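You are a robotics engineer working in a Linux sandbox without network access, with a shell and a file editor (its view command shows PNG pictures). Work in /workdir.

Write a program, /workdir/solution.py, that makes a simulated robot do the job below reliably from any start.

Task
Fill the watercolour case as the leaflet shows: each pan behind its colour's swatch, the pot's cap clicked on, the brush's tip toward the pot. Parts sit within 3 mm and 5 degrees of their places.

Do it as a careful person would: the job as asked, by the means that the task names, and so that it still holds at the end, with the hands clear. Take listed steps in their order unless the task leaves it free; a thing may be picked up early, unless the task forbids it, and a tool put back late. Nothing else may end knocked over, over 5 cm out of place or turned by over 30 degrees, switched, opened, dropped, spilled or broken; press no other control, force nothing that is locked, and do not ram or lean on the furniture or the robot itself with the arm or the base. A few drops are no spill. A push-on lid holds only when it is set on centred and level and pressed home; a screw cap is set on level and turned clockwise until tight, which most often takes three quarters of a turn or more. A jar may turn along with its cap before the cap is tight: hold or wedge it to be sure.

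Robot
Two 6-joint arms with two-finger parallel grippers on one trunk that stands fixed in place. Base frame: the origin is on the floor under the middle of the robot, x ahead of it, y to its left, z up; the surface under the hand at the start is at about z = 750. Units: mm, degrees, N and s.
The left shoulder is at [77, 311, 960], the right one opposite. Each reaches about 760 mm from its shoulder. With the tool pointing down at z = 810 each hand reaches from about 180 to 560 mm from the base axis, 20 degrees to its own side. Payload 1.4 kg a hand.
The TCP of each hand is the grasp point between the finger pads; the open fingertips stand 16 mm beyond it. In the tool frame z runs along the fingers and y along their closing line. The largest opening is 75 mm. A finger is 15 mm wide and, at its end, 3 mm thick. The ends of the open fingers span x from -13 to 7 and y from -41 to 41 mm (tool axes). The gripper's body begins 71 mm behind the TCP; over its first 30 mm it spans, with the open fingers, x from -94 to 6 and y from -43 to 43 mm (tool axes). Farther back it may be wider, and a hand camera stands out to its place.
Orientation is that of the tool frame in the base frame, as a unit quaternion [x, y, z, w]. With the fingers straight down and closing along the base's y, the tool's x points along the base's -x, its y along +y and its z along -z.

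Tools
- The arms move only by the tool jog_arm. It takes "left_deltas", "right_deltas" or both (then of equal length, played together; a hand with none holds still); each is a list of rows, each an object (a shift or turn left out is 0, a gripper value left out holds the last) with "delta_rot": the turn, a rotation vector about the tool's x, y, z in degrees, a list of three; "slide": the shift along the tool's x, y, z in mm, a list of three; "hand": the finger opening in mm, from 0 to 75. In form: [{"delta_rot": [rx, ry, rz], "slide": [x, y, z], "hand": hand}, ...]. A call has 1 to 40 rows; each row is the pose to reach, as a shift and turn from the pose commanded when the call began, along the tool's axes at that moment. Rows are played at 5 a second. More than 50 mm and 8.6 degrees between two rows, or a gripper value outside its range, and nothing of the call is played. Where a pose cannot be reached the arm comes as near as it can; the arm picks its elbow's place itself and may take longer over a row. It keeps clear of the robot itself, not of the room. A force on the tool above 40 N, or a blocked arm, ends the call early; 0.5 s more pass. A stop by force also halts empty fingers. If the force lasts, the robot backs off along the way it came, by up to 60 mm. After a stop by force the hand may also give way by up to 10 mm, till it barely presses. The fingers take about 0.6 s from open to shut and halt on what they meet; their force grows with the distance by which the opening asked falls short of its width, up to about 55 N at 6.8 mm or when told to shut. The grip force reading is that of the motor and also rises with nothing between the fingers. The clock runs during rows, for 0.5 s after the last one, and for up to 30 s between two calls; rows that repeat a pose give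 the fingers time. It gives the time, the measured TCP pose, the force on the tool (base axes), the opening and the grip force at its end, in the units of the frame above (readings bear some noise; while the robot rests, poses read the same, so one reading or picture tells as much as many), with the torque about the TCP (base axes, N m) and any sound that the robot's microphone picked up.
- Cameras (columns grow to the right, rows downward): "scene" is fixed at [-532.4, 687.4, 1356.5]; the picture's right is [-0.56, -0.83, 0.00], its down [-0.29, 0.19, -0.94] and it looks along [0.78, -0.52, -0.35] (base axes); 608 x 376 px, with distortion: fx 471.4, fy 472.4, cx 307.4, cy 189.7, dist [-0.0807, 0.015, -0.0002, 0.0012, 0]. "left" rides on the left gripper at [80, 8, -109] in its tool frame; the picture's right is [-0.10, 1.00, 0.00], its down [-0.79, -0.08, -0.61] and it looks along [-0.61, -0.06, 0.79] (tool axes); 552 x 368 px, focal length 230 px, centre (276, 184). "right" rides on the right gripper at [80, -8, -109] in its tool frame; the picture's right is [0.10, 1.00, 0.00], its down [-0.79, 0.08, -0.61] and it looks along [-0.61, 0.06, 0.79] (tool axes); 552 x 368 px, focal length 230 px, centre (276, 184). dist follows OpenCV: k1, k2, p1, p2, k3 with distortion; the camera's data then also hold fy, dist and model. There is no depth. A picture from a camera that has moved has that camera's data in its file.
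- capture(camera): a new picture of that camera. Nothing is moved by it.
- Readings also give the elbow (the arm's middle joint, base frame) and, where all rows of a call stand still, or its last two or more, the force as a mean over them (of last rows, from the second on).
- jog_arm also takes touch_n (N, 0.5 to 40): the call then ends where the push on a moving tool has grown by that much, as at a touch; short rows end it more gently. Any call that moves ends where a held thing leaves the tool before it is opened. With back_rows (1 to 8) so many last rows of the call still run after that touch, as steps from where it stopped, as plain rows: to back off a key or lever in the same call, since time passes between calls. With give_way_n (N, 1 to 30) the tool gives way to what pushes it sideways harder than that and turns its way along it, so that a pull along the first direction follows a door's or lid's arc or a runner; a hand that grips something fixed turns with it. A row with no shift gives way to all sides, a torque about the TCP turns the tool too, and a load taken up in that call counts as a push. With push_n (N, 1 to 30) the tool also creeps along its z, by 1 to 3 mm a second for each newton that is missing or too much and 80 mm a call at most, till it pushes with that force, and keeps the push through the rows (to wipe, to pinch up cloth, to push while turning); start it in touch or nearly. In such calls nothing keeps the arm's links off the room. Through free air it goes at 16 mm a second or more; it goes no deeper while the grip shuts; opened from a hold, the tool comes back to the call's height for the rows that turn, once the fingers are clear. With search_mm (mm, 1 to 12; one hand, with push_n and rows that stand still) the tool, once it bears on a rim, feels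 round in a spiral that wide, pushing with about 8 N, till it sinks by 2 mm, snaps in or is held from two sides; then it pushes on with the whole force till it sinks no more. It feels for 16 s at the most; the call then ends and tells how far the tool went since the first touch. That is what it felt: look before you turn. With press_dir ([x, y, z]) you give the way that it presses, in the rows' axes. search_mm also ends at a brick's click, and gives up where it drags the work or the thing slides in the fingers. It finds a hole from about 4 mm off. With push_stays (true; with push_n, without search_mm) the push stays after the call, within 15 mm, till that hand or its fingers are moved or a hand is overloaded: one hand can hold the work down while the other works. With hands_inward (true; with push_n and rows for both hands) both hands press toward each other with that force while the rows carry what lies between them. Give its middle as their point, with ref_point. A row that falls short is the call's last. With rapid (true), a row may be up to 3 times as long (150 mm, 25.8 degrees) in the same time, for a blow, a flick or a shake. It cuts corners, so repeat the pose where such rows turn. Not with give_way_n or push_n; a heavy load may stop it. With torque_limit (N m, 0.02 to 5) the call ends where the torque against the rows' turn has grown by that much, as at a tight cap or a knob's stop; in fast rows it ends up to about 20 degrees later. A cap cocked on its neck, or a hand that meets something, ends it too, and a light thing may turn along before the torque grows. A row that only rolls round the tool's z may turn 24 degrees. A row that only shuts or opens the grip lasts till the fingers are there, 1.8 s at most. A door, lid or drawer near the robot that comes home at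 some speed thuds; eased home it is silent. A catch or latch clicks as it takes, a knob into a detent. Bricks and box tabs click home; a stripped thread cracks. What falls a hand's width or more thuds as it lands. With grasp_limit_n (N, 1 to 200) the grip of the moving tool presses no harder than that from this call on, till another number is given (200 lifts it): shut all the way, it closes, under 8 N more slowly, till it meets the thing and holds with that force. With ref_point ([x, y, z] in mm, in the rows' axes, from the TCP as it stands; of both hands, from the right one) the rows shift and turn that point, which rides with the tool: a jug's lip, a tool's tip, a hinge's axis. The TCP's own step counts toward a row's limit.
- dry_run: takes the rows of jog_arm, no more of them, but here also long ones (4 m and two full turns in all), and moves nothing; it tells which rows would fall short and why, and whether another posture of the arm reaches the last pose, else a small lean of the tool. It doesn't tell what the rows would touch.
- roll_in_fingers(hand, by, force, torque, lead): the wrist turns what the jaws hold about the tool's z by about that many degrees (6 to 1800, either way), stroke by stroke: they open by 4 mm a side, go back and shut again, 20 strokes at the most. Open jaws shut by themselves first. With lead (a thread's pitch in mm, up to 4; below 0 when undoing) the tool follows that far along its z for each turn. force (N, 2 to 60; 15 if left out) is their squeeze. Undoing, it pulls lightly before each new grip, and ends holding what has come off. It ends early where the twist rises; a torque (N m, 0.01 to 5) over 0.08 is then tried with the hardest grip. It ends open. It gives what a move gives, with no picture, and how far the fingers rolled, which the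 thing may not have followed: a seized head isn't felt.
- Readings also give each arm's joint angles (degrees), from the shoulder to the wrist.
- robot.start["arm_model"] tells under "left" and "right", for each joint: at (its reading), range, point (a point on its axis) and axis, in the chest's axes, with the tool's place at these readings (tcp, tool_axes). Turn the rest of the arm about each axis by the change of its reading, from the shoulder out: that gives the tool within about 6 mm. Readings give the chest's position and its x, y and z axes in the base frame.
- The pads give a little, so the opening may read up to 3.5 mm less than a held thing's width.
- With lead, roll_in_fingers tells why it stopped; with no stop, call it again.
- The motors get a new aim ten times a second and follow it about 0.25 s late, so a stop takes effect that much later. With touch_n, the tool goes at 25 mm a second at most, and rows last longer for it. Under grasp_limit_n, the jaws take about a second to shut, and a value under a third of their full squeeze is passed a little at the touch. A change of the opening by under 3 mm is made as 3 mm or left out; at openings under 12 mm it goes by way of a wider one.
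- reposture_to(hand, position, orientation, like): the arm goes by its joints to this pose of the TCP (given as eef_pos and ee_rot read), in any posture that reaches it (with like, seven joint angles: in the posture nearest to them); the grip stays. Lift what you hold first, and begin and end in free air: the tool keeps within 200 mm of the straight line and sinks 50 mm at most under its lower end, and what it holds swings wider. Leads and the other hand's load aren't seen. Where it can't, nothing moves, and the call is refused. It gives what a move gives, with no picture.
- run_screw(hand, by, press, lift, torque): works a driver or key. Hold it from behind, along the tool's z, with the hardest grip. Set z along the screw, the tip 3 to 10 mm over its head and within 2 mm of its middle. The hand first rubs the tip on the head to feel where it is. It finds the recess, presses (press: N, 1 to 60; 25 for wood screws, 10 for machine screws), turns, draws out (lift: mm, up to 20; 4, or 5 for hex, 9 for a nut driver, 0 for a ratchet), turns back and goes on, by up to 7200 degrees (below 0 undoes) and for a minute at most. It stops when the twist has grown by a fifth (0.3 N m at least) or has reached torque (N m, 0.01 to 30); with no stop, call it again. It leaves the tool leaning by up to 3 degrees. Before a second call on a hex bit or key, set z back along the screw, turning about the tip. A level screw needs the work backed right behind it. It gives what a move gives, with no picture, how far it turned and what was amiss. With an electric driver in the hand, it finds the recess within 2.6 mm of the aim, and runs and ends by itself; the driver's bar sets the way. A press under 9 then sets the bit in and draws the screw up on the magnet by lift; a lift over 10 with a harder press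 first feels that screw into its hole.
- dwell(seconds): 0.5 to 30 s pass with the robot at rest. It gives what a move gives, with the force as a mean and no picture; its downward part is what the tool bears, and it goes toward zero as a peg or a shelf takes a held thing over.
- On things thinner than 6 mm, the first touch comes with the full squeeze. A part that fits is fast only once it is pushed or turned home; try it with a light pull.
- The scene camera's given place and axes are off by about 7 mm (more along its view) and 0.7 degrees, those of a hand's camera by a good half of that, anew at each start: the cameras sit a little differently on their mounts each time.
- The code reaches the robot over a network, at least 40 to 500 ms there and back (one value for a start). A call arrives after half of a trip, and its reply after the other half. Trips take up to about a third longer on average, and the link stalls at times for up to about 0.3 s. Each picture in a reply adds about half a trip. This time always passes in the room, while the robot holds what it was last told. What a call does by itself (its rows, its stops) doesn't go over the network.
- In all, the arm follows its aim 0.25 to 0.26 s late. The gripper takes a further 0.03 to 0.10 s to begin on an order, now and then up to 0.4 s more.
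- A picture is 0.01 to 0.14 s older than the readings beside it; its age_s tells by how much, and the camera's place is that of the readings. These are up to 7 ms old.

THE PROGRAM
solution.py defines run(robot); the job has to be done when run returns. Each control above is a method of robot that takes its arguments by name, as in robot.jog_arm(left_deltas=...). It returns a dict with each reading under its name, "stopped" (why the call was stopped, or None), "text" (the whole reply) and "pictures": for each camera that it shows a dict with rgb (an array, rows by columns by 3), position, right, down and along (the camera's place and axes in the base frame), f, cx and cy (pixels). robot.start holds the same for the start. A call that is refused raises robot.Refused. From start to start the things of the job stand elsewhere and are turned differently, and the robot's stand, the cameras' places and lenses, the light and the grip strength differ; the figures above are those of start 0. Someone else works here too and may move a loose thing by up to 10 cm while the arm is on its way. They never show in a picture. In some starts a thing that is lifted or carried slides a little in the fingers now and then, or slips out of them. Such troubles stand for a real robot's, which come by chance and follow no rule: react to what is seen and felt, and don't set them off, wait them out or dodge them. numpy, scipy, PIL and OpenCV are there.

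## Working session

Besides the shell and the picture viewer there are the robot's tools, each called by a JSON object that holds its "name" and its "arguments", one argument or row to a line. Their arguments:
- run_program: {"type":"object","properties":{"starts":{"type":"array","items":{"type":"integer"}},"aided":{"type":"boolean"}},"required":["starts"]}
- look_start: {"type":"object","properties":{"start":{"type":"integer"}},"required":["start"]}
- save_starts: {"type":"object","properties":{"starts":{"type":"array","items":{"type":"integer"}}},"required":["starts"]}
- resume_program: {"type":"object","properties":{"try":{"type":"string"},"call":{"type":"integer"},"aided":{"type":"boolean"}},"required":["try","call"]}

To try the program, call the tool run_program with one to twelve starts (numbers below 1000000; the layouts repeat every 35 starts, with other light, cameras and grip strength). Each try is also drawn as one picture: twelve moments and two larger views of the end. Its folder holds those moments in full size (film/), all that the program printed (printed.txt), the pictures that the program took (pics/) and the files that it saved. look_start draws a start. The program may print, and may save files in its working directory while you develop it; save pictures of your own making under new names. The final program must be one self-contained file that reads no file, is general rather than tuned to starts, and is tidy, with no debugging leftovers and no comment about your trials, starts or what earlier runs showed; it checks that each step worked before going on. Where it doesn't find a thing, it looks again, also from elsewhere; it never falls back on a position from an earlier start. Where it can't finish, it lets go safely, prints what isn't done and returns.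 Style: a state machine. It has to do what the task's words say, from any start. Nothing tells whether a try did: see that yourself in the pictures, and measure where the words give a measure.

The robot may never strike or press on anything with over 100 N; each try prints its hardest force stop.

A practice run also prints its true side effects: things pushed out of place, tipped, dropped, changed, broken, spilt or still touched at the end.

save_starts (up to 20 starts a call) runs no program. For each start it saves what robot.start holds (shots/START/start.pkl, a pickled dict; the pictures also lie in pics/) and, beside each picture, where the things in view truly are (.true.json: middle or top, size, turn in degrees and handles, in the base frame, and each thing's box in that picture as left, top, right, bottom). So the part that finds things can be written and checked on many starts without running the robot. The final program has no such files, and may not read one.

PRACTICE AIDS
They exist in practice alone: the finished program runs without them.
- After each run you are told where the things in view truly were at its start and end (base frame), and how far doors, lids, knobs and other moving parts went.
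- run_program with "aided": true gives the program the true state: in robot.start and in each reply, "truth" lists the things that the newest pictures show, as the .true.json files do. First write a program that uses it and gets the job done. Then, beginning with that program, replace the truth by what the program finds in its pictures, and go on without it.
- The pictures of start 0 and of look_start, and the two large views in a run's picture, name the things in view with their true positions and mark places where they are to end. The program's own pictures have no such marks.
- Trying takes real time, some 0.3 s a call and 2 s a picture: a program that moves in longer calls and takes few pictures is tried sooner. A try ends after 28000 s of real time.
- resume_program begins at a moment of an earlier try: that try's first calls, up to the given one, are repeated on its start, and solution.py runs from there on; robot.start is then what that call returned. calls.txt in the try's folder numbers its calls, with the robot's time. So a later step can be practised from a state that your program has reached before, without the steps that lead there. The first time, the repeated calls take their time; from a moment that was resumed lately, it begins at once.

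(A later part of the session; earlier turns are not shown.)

```bash
cd /workdir && wc -l src/* && cat build.sh && cat src/a_geometry.py src/b_vision.py
```

```text
  128 src/a_geometry.py
  185 src/b_vision.py
  337 src/c_models.py
  185 src/d_arm.py
  239 src/e_world.py
  451 src/f_job.py
  100 src/z_dev.py
 1625 total
#!/bin/sh
# build.sh final | build.sh 'OPT.update(...)'
cd /workdir
cat src/a_geometry.py src/b_vision.py src/c_models.py src/d_arm.py src/e_world.py src/f_job.py > solution.py
if [ "$1" != final ]; then cat src/z_dev.py >> solution.py; echo "$1" >> solution.py; fi
python -m py_compile solution.py
"""Fills the watercolour case: twelve pans, the water pot, its cap and the brush.

The hand cameras do all the measuring. Each arm is calibrated against the case
as it works, and every part is steered into its place by sight.

Units are mm and degrees; poses are 4 x 4 matrices. The case's frame lies in the
middle of its floor, x away from the robot, y to the left.
"""
import enum
import itertools
from collections import Counter, namedtuple

import cv2
import numpy as np
from scipy.ndimage import gaussian_filter1d
from scipy.optimize import least_squares, linear_sum_assignment
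from scipy.spatial import ConvexHull
from scipy.spatial.transform import Rotation

RAD = np.pi / 180
X, Y, Z = np.eye(3)


# ---------------------------------------------------------------- geometry

def unit(v):
    v = np.asarray(v, float)
    return v / (np.linalg.norm(v, axis=-1, keepdims=True) + 1e-12)


def rotation(vector):
    return cv2.Rodrigues(np.asarray(vector, float) * RAD)[0]


def pose(position=(0, 0, 0), axes=np.eye(3)):
    T = np.eye(4)
    T[:3, :3], T[:3, 3] = axes, position
    return T


def turn(vector):
    return pose(axes=rotation(vector))


def inverse(T):
    return np.linalg.inv(T)


def apply(T, points):
    return np.asarray(points, float) @ T[:3, :3].T + T[:3, 3]


def twist(x):
    """The pose of a shift x[:3] and a rotation vector x[3:]."""
    return pose(x[:3], rotation(x[3:]))


def untwist(T):
    return np.r_[T[:3, 3], Rotation.from_matrix(T[:3, :3]).as_rotvec() / RAD]


def gap(A, B):
    """The shift and turn from A to B, along the world's axes."""
    return untwist(pose(B[:3, 3] - A[:3, 3], B[:3, :3] @ A[:3, :3].T))


def nudged(T, x):
    """The pose whose `gap` from T is x."""
    return pose(T[:3, 3] + x[:3], rotation(x[3:]) @ T[:3, :3])


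def distance(A, B):
    return np.linalg.norm(A[:3, 3] - B[:3, 3])


def raised(T, height):
    return pose(Z * height) @ T


def heading(T):
    return np.arctan2(T[1, 0], T[0, 0]) / RAD


def tilt(T):
    return np.arccos(np.clip(T[2, 2], -1, 1)) / RAD


def levelled(T, height=None):
    x, y, z = T[:3, 3]
    return pose((x, y, z if height is None else height), rotation(Z * heading(T)))


def leaning(pitch):
    """Tool axes with the camera toward -x and the fingers pitched toward +x."""
    return turn(Y * (180 - pitch))


class Solid:
    """A convex body, which hides things and is kept clear of."""

    def __init__(self, corners, spacing=6):
        self.corners = np.asarray(corners, float)
        hull = ConvexHull(self.corners)
        planes = np.unique(hull.equations.round(5), axis=0)
        self.normals, self.offsets = planes[:, :3], planes[:, 3]
        links = {pair for face in hull.simplices for pair in itertools.combinations(sorted(face), 2)}
        ends = [self.corners[list(pair)] for pair in links]
        self.skin = np.vstack([np.linspace(a, b, 2 + int(np.linalg.norm(b - a) / spacing)) for a, b in ends])

    def clearance(self, points):
        return (points @ self.normals.T + self.offsets).max(axis=1)

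    def hides(self, eye, points, margin):
        rays = points - eye
        rate = rays @ self.normals.T + 1e-9
        crossing = (margin - self.normals @ eye - self.offsets) / rate
        enter = np.where(rate < 0, crossing, 0).max(axis=1)
        leave = np.where(rate > 0, crossing, 1).min(axis=1)
        return (enter < leave) & (enter < 1 - (2 + 2 * margin) / np.linalg.norm(rays, axis=1))


def box(xs, ys, zs, spacing=6):
    return Solid(list(itertools.product(xs, ys, zs)), spacing)


def drum(radius, height, x=0, y=0):
    angles = np.arange(0, 360, 30) * RAD
    return Solid([(x + radius * np.cos(a), y + radius * np.sin(a), z) for a in angles for z in (0, height)], 15)


# ---------------------------------------------------------------- edges in pictures

BRIGHTER, DARKER, ANY = (1, 1, 1), (-1, -1, -1), (0, 0, 0)
Fit = namedtuple("Fit", "pose quality support score")


def edge(points, along, outward, change, weight=1.0, sure=True, rim=0.0, play=0.15):
    """Rows of edge samples. `change` is how the colour goes on crossing outward, `rim` the width of a
    thin bright band that begins there, `play` how far the true edge may be from the model's.
    `sure` samples always show, so they tell how good a fit is."""
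    rows = np.empty((len(points), 16))
    rows[:, 0:3], rows[:, 3:6], rows[:, 6:9] = points, along, outward
    rows[:, 9:12], rows[:, 12:16] = unit(change), (weight, sure, rim, play)
    return rows


def line(a, b, count, outward, *look, **options):
    a, b = np.asarray(a, float), np.asarray(b, float)
    shares = (np.arange(count)[:, None] + 0.5) / count
    return edge(a + shares * (b - a), unit(b - a), outward, *look, **options)


def rectangle(centre, half_x, half_y, spacing, *look, **options):
    sides = []
    for out, along, depth, half in ((X, Y, half_x, half_y - 1.5), (Y, X, half_y, half_x - 1.5)):
        for sign in (1, -1):
            middle = np.asarray(centre) + sign * depth * out
            count = max(2, round(2 * half / spacing))
            sides.append(line(middle - half * along, middle + half * along, count, sign * out, *look, **options))
    return np.vstack(sides)


def circle(centre, radius, *look, facing=None, outward=None, count=40, **options):
    """A level circle, or the half of it that faces a direction."""
    angles = np.arange(count) * 2 * np.pi / count
    radial = np.c_[np.cos(angles), np.sin(angles), np.zeros(count)]
    if facing is not None:
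        radial = radial[radial @ unit(facing * (X + Y)) > 0.15]
    return edge(np.asarray(centre) + radius * radial, np.cross(Z, radial),
                radial if outward is None else outward, *look, **options)


def flanks(eye, lower, upper, count, *look, **options):
    """The two outlines of a round body along z, between two (radius, z) rings."""
    (r0, z0), (r1, z1) = lower, upper
    away = max(np.hypot(*eye[:2]), r0 + r1)
    swing = np.arccos(np.clip((r0 + (r1 - r0) * (eye[2] - z0) / (z1 - z0)) / away, -0.9, 0.9))
    angles = np.arctan2(eye[1], eye[0]) + np.array([swing, -swing])
    radial = np.c_[np.cos(angles), np.sin(angles), np.zeros(2)]
    return np.vstack([line(r0 * d + z0 * Z, r1 * d + z1 * Z, count, d, *look, **options) for d in radial])


def moved(T, edges):
    R = T[:3, :3].T
    return np.c_[apply(T, edges[:, :3]), edges[:, 3:6] @ R, edges[:, 6:9] @ R, edges[:, 9:]]


class View:
    """A hand camera's picture, with the poses of the camera and the tool."""

    def __init__(self, picture, cast, tool, mount, opening):
        self.image = cv2.GaussianBlur((picture["rgb"] / cast).astype(np.float32), (0, 0), 0.6)
        self.focal = picture["f"]
        self.centre = np.array([picture["cx"], picture["cy"]]) - 0.5
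        self.tool, self.mount, self.opening = tool, mount, opening
        self.anchored = False

    @property
    def camera(self):
        return self.tool @ self.mount

    def hand(self):
        return [(self.tool @ T, solid) for T, solid in hand_solids(self.opening)]

    def pixels(self, local):
        return self.focal * local[..., :2] / np.maximum(local[..., 2:], 5) + self.centre

    def project(self, points):
        return self.pixels(apply(inverse(self.camera), points))

    def rays(self, pixels):
        return unit(np.c_[(pixels - self.centre) / self.focal, np.ones(len(pixels))]) @ self.camera[:3, :3].T

    def on_plane(self, pixels, height):
        rays, eye = self.rays(pixels), self.camera[:3, 3]
        return eye + rays * (height - eye[2]) / np.minimum(rays[:, 2:], -0.05)

    def shows(self, points, screens, margin=0.8):
        """Which points lie in the picture and behind none of the screens."""
        seen = (np.abs(self.project(points) - self.centre) < self.centre - 4).all(axis=1)
        for T, solid in screens:
            back = inverse(T)
            seen[seen] = ~solid.hides(apply(back, self.camera[:3, 3]), apply(back, points[seen]), margin)
        return seen

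    def sample(self, pixels):
        return cv2.remap(self.image, pixels.astype(np.float32), None, cv2.INTER_LINEAR,
                         borderMode=cv2.BORDER_REPLICATE)

    def profiles(self, edges, steps):
        """For each edge sample: its pixel, its normal in the picture, the pixels to a mm along that,
        and how much the colour changes in the expected way at each step along it."""
        spots = self.project(edges[:, :3])
        along = unit(self.project(edges[:, :3] + 0.1 * edges[:, 3:6]) - spots)
        normals = along[:, ::-1] * (-1, 1)
        scale = 10 * ((self.project(edges[:, :3] + 0.1 * edges[:, 6:9]) - spots) * normals).sum(axis=1)
        normals *= np.where(scale < 0, -1, 1)[:, None]
        track = spots[:, None] + steps[:, None] * normals[:, None]
        rise = sum(self.sample(track + k * along[:, None] + normals[:, None] / 2)
                   - self.sample(track + k * along[:, None] - normals[:, None] / 2) for k in (-1, 0, 1)) / 3
        change = edges[:, 9:12]
        return spots, normals, np.abs(scale), np.where(
            change.any(axis=1)[:, None], np.einsum("nsc,nc->ns", rise, change), np.linalg.norm(rise, axis=2))

    def vote(self, edges, reach):
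        """Like `match`, but with one shift in the picture for all samples."""
        spots, normals, _, rise = self.profiles(edges, np.arange(-reach, reach + 1.0))
        gain = np.sqrt(np.clip(gaussian_filter1d(rise, 1), 0, 60)) * edges[:, 12:13]
        shifts = np.array([shift for shift in itertools.product(range(-reach, reach + 1), repeat=2)
                           if np.hypot(*shift) <= reach])
        scores = np.take_along_axis(gain, np.round(normals @ shifts.T).astype(int) + reach, axis=1).sum(axis=0)
        best = (scores * (1 - 0.1 * np.hypot(*shifts.T) / reach)).argmax()
        return normals, spots + shifts[best], np.full(len(edges), 20)

    def match(self, edges, reach):
        """For each edge sample: its normal in the picture, the best edge along it, and its strength."""
        steps = np.arange(-reach - 0.5, reach + 5.5, 0.5)
        spots, normals, scale, rise = self.profiles(edges, steps)
        before, here, after, steps = rise[:, :-2], rise[:, 1:-1], rise[:, 2:], steps[1:-1]
        peaks = (here >= before) & (here > after) & (here > 6) & (steps <= reach)
        scores = peaks * np.sqrt(np.abs(here)) * np.exp(-0.5 * (steps / reach) ** 2)
        best = np.arange(len(edges)), scores.argmax(axis=1)
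        a, b, c = before[best], here[best], after[best]
        offsets = steps[best[1]] + np.clip(0.25 * (a - c) / np.minimum(a - 2 * b + c, -1e-6), -1, 1)
        strength = b * peaks[best]

        # Blur pushes a thin rim's two edges apart, the weaker one the farther.
        widths, beyond = edges[:, 14:15] * scale[:, None], steps - offsets[:, None]
        fall = np.maximum(-here, 0) * ((widths > 0) & (beyond > 0) & (beyond < widths + 3.5))
        excess = (fall ** 3 * (beyond - widths)).sum(axis=1) / ((fall ** 3).sum(axis=1) + 1e-6)
        offsets += excess * fall.max(axis=1) / (fall.max(axis=1) + strength + 1e-6)
        return normals, spots + offsets[:, None] * normals, strength


def fit(views, edges_from, guess, slack, search=0, reaches=(4, 3, 2, 2), pivot=None, screens=View.hand):
    """The pose near `guess` at which a model's edges lie on those in the pictures.

    `slack` holds the standard deviations about the guess, along and about the axes of `pivot` (the
    guess's own, if none is given). The model is first sought as a whole, within `search` pixels."""
    pivot = guess if pivot is None else pivot
    stiffness = np.diag(1 / np.square(np.asarray(slack, float)))
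    T, models = guess, []
    for view in views:
        edges = edges_from(view, apply(inverse(T), view.camera[:3, 3]))
        seen = view.shows(apply(T, edges[:, :3]), screens(view))
        if seen.sum() > 5:
            models.append((view, edges[seen], edges[:, 13].sum()))
    if not models:
        return Fit(guess, 0.0, 0.0, 0.0)
    for find, reach in [(View.vote, search)] * (search > 0) + [(View.match, reach) for reach in reaches]:
        matches = [find(view, moved(T, edges), reach) for view, edges, _ in models]
        scale = np.clip(reach / 4, 0.4, 2)
        for _ in range(3):
            offset = untwist(inverse(pivot) @ T @ inverse(guess) @ pivot)
            normal, pull, agreeing, score = stiffness.copy(), stiffness @ offset, 0, 0
            for (view, edges, _), (normals, targets, strength) in zip(models, matches):
                points, to_camera = apply(inverse(pivot) @ T, edges[:, :3]), inverse(view.camera) @ pivot
                local = apply(to_camera, points)
                errors = ((view.pixels(local) - targets) * normals).sum(axis=1)
                depth = np.maximum(local[:, 2:], 5)
                slope = np.c_[normals, -(normals * local[:, :2]).sum(axis=1) / depth[:, 0]] * view.focal / depth
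                slope = slope @ to_camera[:3, :3]
                slope = np.c_[slope, np.cross(points, slope) * RAD]
                play = edges[:, 15] * view.focal / depth[:, 0]
                weights = edges[:, 12] ** 2 * np.minimum(strength / 20, 1) / (scale ** 2 + play ** 2 + errors ** 2) / 4
                normal += slope.T @ (slope * weights[:, None])
                pull += slope.T @ (errors * weights)
                agreeing += edges[(strength > 0) & (np.abs(errors) < np.hypot(0.7, play)), 13].sum()
                score += edges[:, 12] @ (np.minimum(strength / 20, 1) / (1 + errors ** 2 / (0.5 + play ** 2)))
            T = pivot @ twist(-np.linalg.solve(normal, pull)) @ inverse(pivot) @ T
    in_sight = sum(edges[:, 13].sum() for _, edges, _ in models)
    return Fit(twist(untwist(T)), agreeing / max(in_sight, 1), agreeing / max(count for _, _, count in models),
               score / sum(edges[:, 12].sum() for _, edges, _ in models))
```

```bash
cd /workdir && cat src/c_models.py src/d_arm.py
```

```text
# ---------------------------------------------------------------- the hand

FINGERTIP = np.array([1.3, 0, 15.5])      # middle of the fingers' ends, in the tool's frame
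FINGER_BACK = ((2.75, 15.5), (5.16, 1.5), (7.86, -12.5), (12.2, -22.5), (20.5, -42.5))   # (thickness, z)
FINGER_FLARE = ((-3.4, 15.7), (-23.4, -3.1), (-43.4, -27.0), (-58.4, -43.6))             # (x, z)
FINGER_FRONT = 6.1


def finger_face(z):
    return 0.05 * (15.5 - z) - 0.29


def finger_solids(side):
    sections = [[(FINGER_FRONT, finger_face(z), z), (FINGER_FRONT, back, z),
                 (flare, finger_face(z), z), (flare, finger_face(z) + 3, z)]
                for z, back, flare in ((15.5, 2.75, -3.4), (-12.5, 7.9, -31.3), (-44, 21, -58.4), (-56, 21, -58.4))]
    return [Solid(np.array(a + b) * (1, side, 1), spacing)
            for a, b, spacing in zip(sections, sections[1:], (4, 8, 12))]


FINGERS = {side: finger_solids(side) for side in (1, -1)}
PALM = box((-94, 6), (-44, 44), (-101, -56), 12)
CAMERA_BODY = box((55, 105), (-30, 30), (-135, -95), 12)


def hand_solids(opening):
    fingers = [(pose(Y * side * opening / 2), solid) for side in (1, -1) for solid in FINGERS[side]]
    return fingers + [(np.eye(4), PALM)]


def hand_points(opening):
    return np.vstack([apply(T, solid.skin) for T, solid in hand_solids(opening)] + [CAMERA_BODY.skin])


def finger_edges(view, eye):
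    edges, opening = [], view.opening
    for side in (1, -1):
        back = [(FINGER_FRONT, side * (opening / 2 + t), z) for t, z in FINGER_BACK]
        flare = [(x, side * (opening / 2 + finger_face(z)), z) for x, z in FINGER_FLARE]
        edges += [line(a, b, 6, side * Y, BRIGHTER) for a, b in zip(back, back[1:])]
        edges += [line(a, b, 6, -side * Y, BRIGHTER) for a, b in zip(flare, flare[1:])]
        end = np.array(back[0]) - side * Y * 1.4
        edges.append(line(end - 0.4 * Y, end + 0.4 * Y, 3, Z, BRIGHTER))
    return np.vstack(edges)


def camera_mount(side):
    along = unit((-0.6095, -0.0598 * side, 0.7905))
    down = unit(np.cross(along, (-0.0977 * side, 0.9952, 0)))
    return pose((80, 8 * side, -108.8), np.transpose([np.cross(down, along), down, along]))


# ---------------------------------------------------------------- the case

MAT, TABLE = -8.6, -18.6                  # heights in the case's frame
PAINTS = {                                # in the leaflet's order: back row, then front row, from the left
    "yellow": (238, 226, 70), "beige": (214, 188, 138), "orange": (240, 142, 62), "red": (220, 55, 52),
    "pink": (238, 130, 190), "purple": (122, 58, 165), "blue": (75, 100, 205), "teal": (70, 188, 188),
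    "green": (98, 166, 72), "brown": (128, 84, 66), "grey": (135, 146, 160), "black": (55, 55, 58)}
SWATCHES = {name: np.array([-7.7 if i < 6 else -77.6, 113.08 - 32.06 * (i % 6), 0]) for i, name in enumerate(PAINTS)}
SWATCH_HUES = {"yellow": (56, 9, 0.35), "red": (0, 10, 0.5), "pink": (328, 16, 0.2), "purple": (278, 20, 0.3),
               "blue": (228, 16, 0.3), "teal": (178, 22, 0.25), "green": (103, 25, 0.25)}   # hue, spread, saturation
POCKET_FROM_SWATCH = X * 31.65
RING = np.array([25.7, -101.2, 0])
BRUSH_SEAT = np.array([70, -8.5, 17.4])
MAT_FRONT = -125
GROUND = [box((MAT_FRONT, 300), (-500, 500), (TABLE, MAT), 1000),
          box((-600, 600), (-900, 900), (TABLE - 50, TABLE), 1000)]
WHITE, WOOD = np.array([225, 225, 220]), np.array([185, 135, 85])
CASE_X, CASE_Y, FRAME_WIDTH, FRAME_TOP = 91.95, 140.1, 5.7, 5.55
SWATCH_EDGES = np.vstack([rectangle(SWATCHES[name], 5.22, 12.9, 3.5, WHITE - paint) for name, paint in PAINTS.items()])
CASE_FLOOR = box((-CASE_X, CASE_X), (-CASE_Y, CASE_Y), (MAT, 0), 100)
CASE_FRAME = (
    [box((s * CASE_X, s * (CASE_X - FRAME_WIDTH)), (-CASE_Y, CASE_Y), (0, FRAME_TOP), 100) for s in (1, -1)]
    + [box((-CASE_X, CASE_X), (s * CASE_Y, s * (CASE_Y - FRAME_WIDTH)), (0, FRAME_TOP), 100) for s in (1, -1)])
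CASE_FITTINGS = (
    [box((x - 24, x + 24), (-65, 131), (0, 5), 100) for x in (24, -46)]
    + [drum(24.1, 10, *RING[:2]), drum(27, 8, -44, -102)]
    + [box((58, 82), (y - 3, y + 3), (0, 22)) for y in (49, -41)]
    + [box((62, 78), (y - 2, y + 2), (0, 21)) for y in (89, -106)])


def case_edges(eye):
    edges = [SWATCH_EDGES, circle(RING + 10 * Z, 24.1, DARKER, weight=0.6, sure=False)]
    for out, depth, half in ((X, CASE_X, CASE_Y), (-X, CASE_X, CASE_Y), (Y, CASE_Y, CASE_X), (-Y, CASE_Y, CASE_X)):
        inner, along = depth - FRAME_WIDTH, np.cross(Z, out) * (half - 8)
        shade = (-1, -0.8, -0.5)
        strips = [(depth, FRAME_TOP, -Z, shade) if eye @ out > depth else (depth, FRAME_TOP, out, (-1, 0, 1))]
        if eye @ out < inner:
            strips += [(inner, 0, -out, BRIGHTER), (inner, FRAME_TOP, -Z, shade)]
        else:
            strips += [(inner, FRAME_TOP, -out, WHITE - WOOD)]
        for reach, height, outward, change in strips:
            middle = reach * out + height * Z
            edges.append(line(middle - along, middle + along, 30, outward, change, 0.4))
    return np.vstack(edges)


def colour_cast(view, case):
    """The tint that the case's white floor has in a picture."""
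    grid = apply(case, list(itertools.product(np.linspace(-80, 80, 17), np.linspace(-130, 130, 27), [0])))
    colours = view.sample(view.project(grid[view.shows(grid, view.hand())])[None])[0] + 1
    return np.median(colours / colours.mean(axis=1, keepdims=True), axis=0)


def swatch_spots(view):
    """Names and pixels of the patches that have a swatch's hue."""
    hue, saturation, value = cv2.split(cv2.cvtColor(view.image / 255, cv2.COLOR_RGB2HSV))
    spots = []
    for name, (middle, spread, least) in SWATCH_HUES.items():
        mask = (np.abs((hue - middle + 180) % 360 - 180) < spread) & (saturation > least) & (value > 0.2)
        _, _, stats, centres = cv2.connectedComponentsWithStats(mask.astype(np.uint8))
        steep = view.rays(centres[1:])[:, 2] < -0.35 if len(centres) > 1 else []
        patches = sorted((k + 1 for k in np.flatnonzero(steep)), key=lambda k: -stats[k, 4])
        spots += [(name, centres[k]) for k in patches[:5] if stats[k, 4] >= 10]
    return spots


def guess_case(view):
    """A rough pose of the case from the pattern of its swatches, or None."""
    spots = swatch_spots(view)
    if len(spots) < 4:
        return None
    names, pixels = np.array([s[0] for s in spots]), np.array([s[1] for s in spots])
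    model = np.array([SWATCHES[name] for name in names])
    rays = view.rays(pixels)
    seen, printed = (rays[:, :2] / -rays[:, 2:]) @ (1, 1j), model[:, :2] @ (1, 1j)
    best, most = None, 2.8
    for a, b in itertools.combinations(range(len(spots)), 2):
        scale = (printed[a] - printed[b]) / (seen[a] - seen[b] + 1e-9)
        if 40 < abs(scale) < 450:
            misses = np.abs(printed[a] + scale * (seen - seen[a]) - printed)
            score = sum(max(0, 1 - misses[names == name].min() / 25) for name in set(names))
            if score > most:
                best, most = (scale, printed[a] - scale * seen[a], misses), score
    if best is None:
        return None
    scale, foot, misses = best
    used = [k for k in range(len(spots)) if misses[k] < 25 and misses[k] == misses[names == names[k]].min()]
    eye = pose(view.camera[:3, 3])
    first = turn(-Z * np.angle(scale) / RAD) @ pose((-foot.real, -foot.imag, -abs(scale)))

    def errors(x):
        return np.r_[(view.project(apply(eye @ twist(x) @ first, model[used])) - pixels[used]).ravel(), x[3:5] / 3]

    return eye @ twist(least_squares(errors, np.zeros(6), loss="cauchy", f_scale=2, max_nfev=40).x) @ first


# ---------------------------------------------------------------- the parts

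Grip = namedtuple("Grip", "pose width cost")
PITCHES = (6, 12, 18, 24, 29, 34)


def grip_at(point, width, pitch, yaw=0, cost=0):
    """A way to hold a part: the tool's pose in its frame, with the fingers' ends at `point`."""
    return Grip(pose(point) @ turn(Z * yaw) @ leaning(pitch) @ pose(-FINGERTIP), width, cost + pitch / 10)


def flat_regions(view):
    smooth = cv2.GaussianBlur(view.image, (0, 0), 0.7)
    slope = np.sqrt((cv2.Sobel(smooth, -1, 1, 0) ** 2 + cv2.Sobel(smooth, -1, 0, 1) ** 2).sum(axis=2)) / 8
    return [slope < limit for limit in (3, 6, 12)]


class Pan:
    """Origin in the middle of its bottom, x along its length."""
    width, height, face = 27, 18, 18
    lengths, widths = (29, 46), (17, 32)
    rim, lies_at, squeeze, least_quality = 5, (0,), 20, 0.88
    symmetries, spin = [np.eye(4), turn(Z * 180)], np.zeros(3)
    solid = box((-20, 20), (-13.5, 13.5), (0, 18))
    paint, body, rim_level = np.array([18.85, 12.35, 0]), np.array([20, 13.6, 0]), 17.4
    regions = staticmethod(flat_regions)

    def __init__(self, colour):
        self.off_paint = WHITE - colour

    def top_edges(self, eye, spacing=1.5, play=0.15):
        """The paint stands a little proud of the white rim, and hides its far side from a low eye."""
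        edges = []
        for out in (X, Y, -X, -Y):
            depth, along = self.paint @ abs(out), np.cross(Z, out) * (self.paint - 1.5)
            behind = (depth - eye @ out) / max(eye[2] - self.face, 1)
            rim = 1.15 - max(behind, 0) * (self.face - self.rim_level)
            middle = depth * out + Z * (self.face if behind > 0 else self.rim_level)
            edges.append(line(middle - along, middle + along, round(2 * np.linalg.norm(along) / spacing), out,
                              self.off_paint if rim > 0.6 else ANY, rim=max(rim, 0), play=play))
        return np.vstack(edges)

    def edges(self, view, eye):
        edges, facing = [self.top_edges(eye)], lambda out: eye @ out > self.body @ abs(out)
        for out in filter(facing, (X, Y, -X, -Y)):
            middle, across = self.body * out, np.cross(Z, out)
            along = across * (self.body - 2)
            edges.append(line(middle - along, middle + along, 12, -Z, ANY, 0.7, sure=False))
            for side in (across, -across):
                if not facing(side):
                    corner = middle + self.body * side
                    edges.append(line(corner + 2 * Z, corner + 16 * Z, 12, side, ANY, sure=False))
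        return np.vstack(edges)

    def seeds(self, outline):
        return [outline]

    def grips(self):
        return ([grip_at(Z * 11.8, self.width, pitch) for pitch in PITCHES]
                + [grip_at(Z * 8, 40, pitch, 90, cost=2) for pitch in PITCHES + (40,)])


class Pot:
    """Origin in the middle of its bottom."""
    width, height, face = 40, 43, 43
    lengths, widths = (25, 42), (22, 38)
    rim, lies_at, squeeze, least_quality = 10, (0,), 25, 0.88
    symmetries, spin = [turn(Z * yaw) for yaw in range(0, 360, 15)], Z
    solid = drum(20, 43)

    def regions(self, view):
        grey = view.image.mean(axis=2)
        closed = cv2.morphologyEx(grey, cv2.MORPH_CLOSE, np.ones((51, 51), np.uint8))
        return [grey < share * closed for share in (0.45, 0.65)]

    def edges(self, view, eye):
        return np.vstack([circle(Z * 43, 15.6, BRIGHTER, count=72, rim=1.8),
                          circle(Z * 0, 20, BRIGHTER, facing=eye, weight=0.4, sure=False),
                          flanks(eye, (20, 3), (20, 32), 10, ANY, weight=0.7, sure=False)])

    def seeds(self, outline):
        return [outline]

    def grips(self):
        return [grip_at(Z * 24, self.width, pitch) for pitch in PITCHES + (40,)]


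class Cap:
    """Origin in the middle of its open underside."""
    width, height, face = 43, 14, 9
    lengths, widths = (40, 85), (36, 52)
    rim, lies_at, squeeze, least_quality = 7, (0,), 30, 0.88
    symmetries, spin = Pot.symmetries, Z
    solid = drum(21.5, 14)
    off_blue = (1, 0.3, -0.9)

    def regions(self, view):
        red, _, blue = cv2.split(view.image)
        return [blue > share * red + 8 for share in (1.15, 1.5)]

    def edges(self, view, eye):
        top, below_chamfer = (circle(Z * z, radius, self.off_blue, count=72) for radius, z in ((19.8, 14), (21.2, 12.5)))
        outward = (eye - below_chamfer[:, :3]) * below_chamfer[:, 6:9]
        side_shows, chamfer_shows = outward.sum(axis=1) > 0, outward.sum(axis=1) + eye[2] - 12.5 > 0
        foot = circle(Z * 0, 21.2, self.off_blue, facing=eye, count=72)
        faint = circle(Z * 0, 21.2, ANY, facing=eye, count=72, weight=0.5, sure=False)
        before_pot = foot[:, 6:9] @ unit(eye * (X + Y)) > 0.6
        return np.vstack([top[~chamfer_shows], below_chamfer[chamfer_shows & ~side_shows],
                          foot[~before_pot], faint[before_pot],
                          flanks(eye, (21.2, 1), (21.2, 12), 5, self.off_blue)])

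    def seeds(self, outline):
        return [outline]

    def grips(self):
        return [grip_at(Z * (2.5 + 4.8 * np.sin(pitch * RAD)), self.width, pitch) for pitch in PITCHES + (40,)]


class Brush:
    """Origin in the middle of its axis, x toward its tip."""
    width, height, face = 10, 5, 0
    lengths, widths = (110, 160), (7, 28)
    rim, lies_at, squeeze, least_quality = 9, (5.6, 18), 40, 0.7
    stands = [box((x - 3, x + 3), (-12, 12), (-18, 4.5)) for x in (-57.5, 32.5)]
    symmetries, spin = [turn(X * roll) for roll in range(-56, 57, 8)], X
    solid = box((-93.5, 93.5), (-5, 5), (-5, 5))
    off_red = (-0.6, 1, -0.3)
    lying = turn(Y * 90)

    def regions(self, view):
        red, green, blue = cv2.split(view.image)
        return [(0.6 * red + 0.3 * blue - green > least) & (red > blue) for least in (0, 15)]

    def edges(self, view, eye):
        eye = apply(inverse(self.lying), eye)
        return moved(self.lying, np.vstack([
            flanks(eye, (3.05, -93), (4.87, -68), 6, self.off_red, play=0.4),
            flanks(eye, (4.87, -68), (4.87, 39), 22, self.off_red, 0.7, play=0.4),
            flanks(eye, (6.1, 69), (5.3, 77), 2, BRIGHTER, play=0.3),
            flanks(eye, (5.3, 77), (3.7, 85), 3, BRIGHTER, play=0.3),
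            flanks(eye, (3.7, 85), (0.5, 93), 2, BRIGHTER, play=0.3),
            circle(Z * -93.5, 3, self.off_red, facing=eye * np.sign(eye[2] + 93.5), outward=-Z, count=16),
            circle(Z * 41, 5, self.off_red, facing=eye, outward=Z, count=20),
            circle(Z * 63, 5, DARKER, facing=eye, outward=Z, count=20)]))

    def seeds(self, outline):
        return [outline @ turn(Z * yaw) @ pose(X * 26) for yaw in (0, 180)]

    def grips(self):
        return [grip_at((x, 0, -4), self.width, pitch, yaw, cost=abs(x) / 60 + yaw / 360 - pitch / 20)
                for x in (-70, -33, -10, 12) for pitch in (4, 14, 24, 30) for yaw in (0, 180)]


PANS = {name: Pan(colour) for name, colour in PAINTS.items()}
PAN, POT, CAP, BRUSH = Pan(np.zeros(3)), Pot(), Cap(), Brush()


def alike(shape, T, other):
    """Of the poses in which a part looks as it does at T, the one that is turned least from another."""
    T = max((T @ S for S in shape.symmetries), key=lambda T: np.trace(T[:3, :3].T @ other[:3, :3]))
    return T @ turn(untwist(inverse(T) @ other)[3:] * shape.spin)


def locate(views, shape, guess, slack, **options):
    result = fit(views, shape.edges, guess, slack, **options)
    return result._replace(pose=alike(shape, result.pose, guess))


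def outlines(view, shape, height):
    """Poses of the patches in a picture that are about as large as the shape's face at that height."""
    halo = np.array([(1, 0), (-1, 0), (0, 1), (0, -1)]) * (1.5 if isinstance(shape, Pan) else 0.3)
    found = []
    for mask in shape.regions(view):
        contours, family = cv2.findContours(mask.astype(np.uint8), cv2.RETR_CCOMP, cv2.CHAIN_APPROX_NONE)
        for k, contour in enumerate(contours):
            if family[0, k, 3] >= 0 or not 30 < len(contour) < 900:
                continue
            hull = cv2.convexHull(contour)
            pixels = (hull + halo).reshape(-1, 2)
            if cv2.contourArea(contour) < 0.6 * cv2.contourArea(hull) or view.rays(pixels)[:, 2].max() > -0.25:
                continue
            (x, y), (a, b), angle = cv2.minAreaRect(view.on_plane(pixels, height)[:, :2].astype(np.float32))
            T = pose((x, y, height - shape.face), rotation(Z * (angle if a > b else angle + 90)))
            if (shape.lengths[0] < max(a, b) < shape.lengths[1] and shape.widths[0] < min(a, b) < shape.widths[1]
                    and all(distance(T, other) > 2.5 for other in found)):
                found.append(T)
    return found


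# ---------------------------------------------------------------- an arm

class Trouble(Exception):
    """A step did not go as planned."""


class Arm:
    """An arm's motion in the world's frame. Its readings are off, so it carries a model
    of their errors (joint offsets and a shift of its base), fitted to sightings of the case."""

    JOINTS = [0, 1, 3, 4, 5, 6]
    STRAIGHTEST_ELBOW, LONGEST_REACH, WRIST, TRUNK_FRONT = 22, 620, (-44, 0, -180), 195
    ERROR_SPREAD = np.array([6, 3, 3, 3, 3, 3, 25, 25, 25])
    SIGHTING_SPREAD = np.array([0.8, 0.8, 0.8, 0.2, 0.2, 0.2])

    def __init__(self, robot, name):
        self.robot, self.name, self.side = robot, name, 1 if name == "left" else -1
        model = robot.start["arm_model"][name]
        chest = pose(robot.start["chest position"], np.transpose(robot.start["chest axes"]))
        self.zero, self.limits, points, axes = (np.array(model[key], float)[self.JOINTS]
                                                for key in ("at", "range", "point", "axis"))
        self.limits[2, 0] = self.STRAIGHTEST_ELBOW
        self.points, self.axes = apply(chest, points), unit(axes @ chest[:3, :3].T)
        self.tool_at_zero = twist(untwist(chest @ pose(model["tcp"], np.transpose(model["tool_axes"]))))
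        self.mount, self.cast = camera_mount(self.side), np.ones(3)
        self.error, self.trim, self.sightings = np.zeros(9), np.eye(4), []
        self.parked, self.measured, self.gripping, self.heard_snap = True, False, False, False
        self.take_readings(robot.start)

    def chain(self, joints):
        """The tool's pose at these joint angles, and its Jacobian."""
        T, points, axes = np.eye(4), [], []
        for point, axis, angle in zip(self.points, self.axes, joints - self.zero):
            points.append(T[:3, :3] @ point + T[:3, 3])
            axes.append(T[:3, :3] @ axis)
            R = rotation(axis * angle)
            T = T @ pose(point - R @ point, R)
        T = T @ self.tool_at_zero
        return T, np.vstack([np.cross(axes, T[:3, 3] - points).T * RAD, np.transpose(axes)])

    def invert(self, T, joints):
        weights, last = np.array([1, 1, 1, 4, 4, 4]), np.inf
        for _ in range(40):
            reached, jacobian = self.chain(joints)
            miss, A = gap(reached, T) * weights, jacobian * weights[:, None]
            size = np.linalg.norm(miss)
            if size < 0.02 or abs(last - size) < 0.002 * size:
                break
            step = np.linalg.solve(A.T @ A + 0.02 * np.eye(6), A.T @ miss)
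            joints, last = joints + step * min(1, 25 / np.abs(step).max()), size
            joints[2] = max(joints[2], self.STRAIGHTEST_ELBOW - 5)
        return joints, size < 0.3

    def predict(self, joints):
        return pose(self.error[6:]) @ self.chain(joints + self.error[:6])[0]

    @property
    def tool(self):
        return self.trim @ self.predict(self.joints)

    @property
    def practised(self):
        return len(self.sightings) >= 3

    def solve(self, T):
        """The joint readings for a pose of the tool, and how many degrees they have to spare."""
        near_trunk, T = (T @ self.mount)[0, 3] < self.TRUNK_FRONT, pose(-self.error[6:]) @ T
        if near_trunk or np.linalg.norm(apply(T, self.WRIST) - self.points[1]) > self.LONGEST_REACH:
            return self.joints, -np.inf
        joints, reached = self.invert(T, np.array([20, 50, 70, 50, 90, 0.0]))
        joints = joints - self.error[:6]
        spare = np.minimum(joints - self.limits[:, 0], self.limits[:, 1] - joints)
        spare[2] /= 3
        return joints, spare.min() if reached else -np.inf

    def sighted(self, tool, exact):
        """Takes in where the tool was seen to be."""
        if exact:
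            self.sightings = [(joints, T) for joints, T in self.sightings if np.abs(joints - self.joints).max() > 4]
            self.sightings.append((self.joints, tool))
            for _ in range(3):
                rows, misses = [np.diag(1 / self.ERROR_SPREAD)], [-self.error / self.ERROR_SPREAD]
                for joints, T in self.sightings:
                    jacobian = np.c_[self.chain(joints + self.error[:6])[1], np.eye(6, 3)]
                    rows.append(jacobian / self.SIGHTING_SPREAD[:, None])
                    misses.append(gap(self.predict(joints), T) / self.SIGHTING_SPREAD)
                self.error = self.error + np.linalg.lstsq(np.vstack(rows), np.concatenate(misses), rcond=None)[0]
        self.trim = tool @ inverse(self.predict(self.joints))

    def take_readings(self, reply):
        name = self.name
        self.reading = pose(reply[name + "_eef_pos"], Rotation.from_quat(reply[name + "_ee_rot"]).as_matrix())
        self.joints = self.invert(self.reading, np.array(reply[name + "_joint angles"], float)[self.JOINTS])[0]
        self.opening = reply[name + "_grip_width"]

    def jog(self, rows, **options):
        try:
            reply = self.robot.jog_arm(**{self.name + "_deltas": rows}, **options)
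        except self.robot.Refused as refusal:
            raise Trouble(refusal) from None
        self.take_readings(reply)
        self.heard_snap |= any(sound in str(reply.get("heard")) for sound in ("snap", "click"))
        if reply["stopped"] and "touch_n" not in options:
            raise Trouble(reply["stopped"])
        return reply

    def follow(self, stops, pace, opening=None):
        """Goes through poses given as the arm reads them, by at most `pace` a row."""
        poses = [self.reading]
        for stop in stops:
            last, step = poses[-1], untwist(inverse(poses[-1]) @ stop)
            count = 1 + int(max(np.linalg.norm(step[:3]) / pace, np.linalg.norm(step[3:]) / 7))
            poses += [last @ twist(step * (k + 1) / count) for k in range(count)]
        poses += poses[-1:] * 2
        hand = {} if opening is None else {"hand": float(opening)}
        for first in range(0, len(poses) - 1, 24):
            steps = [untwist(inverse(poses[first]) @ T) for T in poses[first + 1:first + 25]]
            self.jog([{"slide": step[:3].tolist(), "delta_rot": step[3:].tolist(), **hand} for step in steps])

    def joints_for(self, T):
        joints, spare = self.solve(inverse(self.trim) @ T)
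        if spare < -1:
            raise Trouble("out of reach")
        return joints

    def move(self, T, pace=10, opening=None):
        """A short, straight move."""
        self.follow([self.chain(self.joints_for(T))[0]], pace, opening)

    def lift(self, height, pace=10):
        """Goes straight up, as far as the arm reaches."""
        for share in (1, 0.7, 0.4):
            if self.solve(inverse(self.trim) @ raised(self.tool, share * height))[1] > -1:
                return self.move(raised(self.tool, share * height), pace)
        self.move(self.tool @ pose(-Z * height), pace)

    def travel(self, T, headroom, pace, opening=None):
        """A long move. `headroom` tells by how much a pose on the way has to be raised."""
        self.trim, self.parked = np.eye(4), False
        start, joints = self.tool, self.joints_for(T)
        count = 2 + int(max(distance(start, T) / 20, np.abs(joints - self.joints).max() / 5))
        shares = np.linspace(0, 1, count)
        route = [self.joints + share * (joints - self.joints) for share in shares]
        poses = [self.predict(joints) for joints in route]
        rises = np.array([start[2, 3] + share * (T[2, 3] - start[2, 3]) - P[2, 3] for share, P in zip(shares, poses)])
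        extra = np.pad([headroom(raised(P, rise)) for P, rise in zip(poses, rises)], 1)
        rises += np.max([extra[:-2], extra[1:-1], extra[2:]], axis=0)
        stops = [raised(self.chain(joints)[0], rise) for joints, rise in zip(route, rises)]
        self.follow(stops + [self.chain(joints)[0]], pace, opening)

    def push_down(self, force):
        """Presses down. The soft wrist would make a leaning hand slide ahead, so the push aims behind."""
        down = unit(-Z - 0.6 * self.tool[:3, 2] * (X + Y)) @ self.tool[:3, :3]
        if force <= 30:
            self.jog([{"slide": [0, 0, 0]}] * 8, push_n=force, press_dir=down.tolist())
        else:
            self.jog([{"slide": (down * depth).tolist()} for depth in range(1, 16)], touch_n=force - 30)

    def open(self, opening):
        self.gripping = False
        self.jog([{"hand": float(opening)}] * 2)

    def shut(self, force):
        self.gripping = True
        self.jog([{"hand": 0.0}] * 3, grasp_limit_n=force)

    def capture(self):
        picture = self.robot.capture(camera=self.name)["pictures"][self.name]
        return View(picture, self.cast, self.tool, self.mount, self.opening)

    def measure_mount(self):
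        """Finds where the camera sits on the hand, from the fingers' outlines."""
        views = []
        for opening in (14, 40, 75):
            self.open(opening)
            views.append(self.capture())
        tool = views[0].tool
        for view in views:
            view.tool = tool
        result = fit(views, finger_edges, tool, (4, 4, 4, 0.3, 0.3, 0.3), reaches=(20, 14, 8, 4, 3, 2),
                     screens=lambda view: [])
        if result.quality > 0.5:
            self.mount, self.measured = inverse(result.pose) @ tool @ self.mount, True
```

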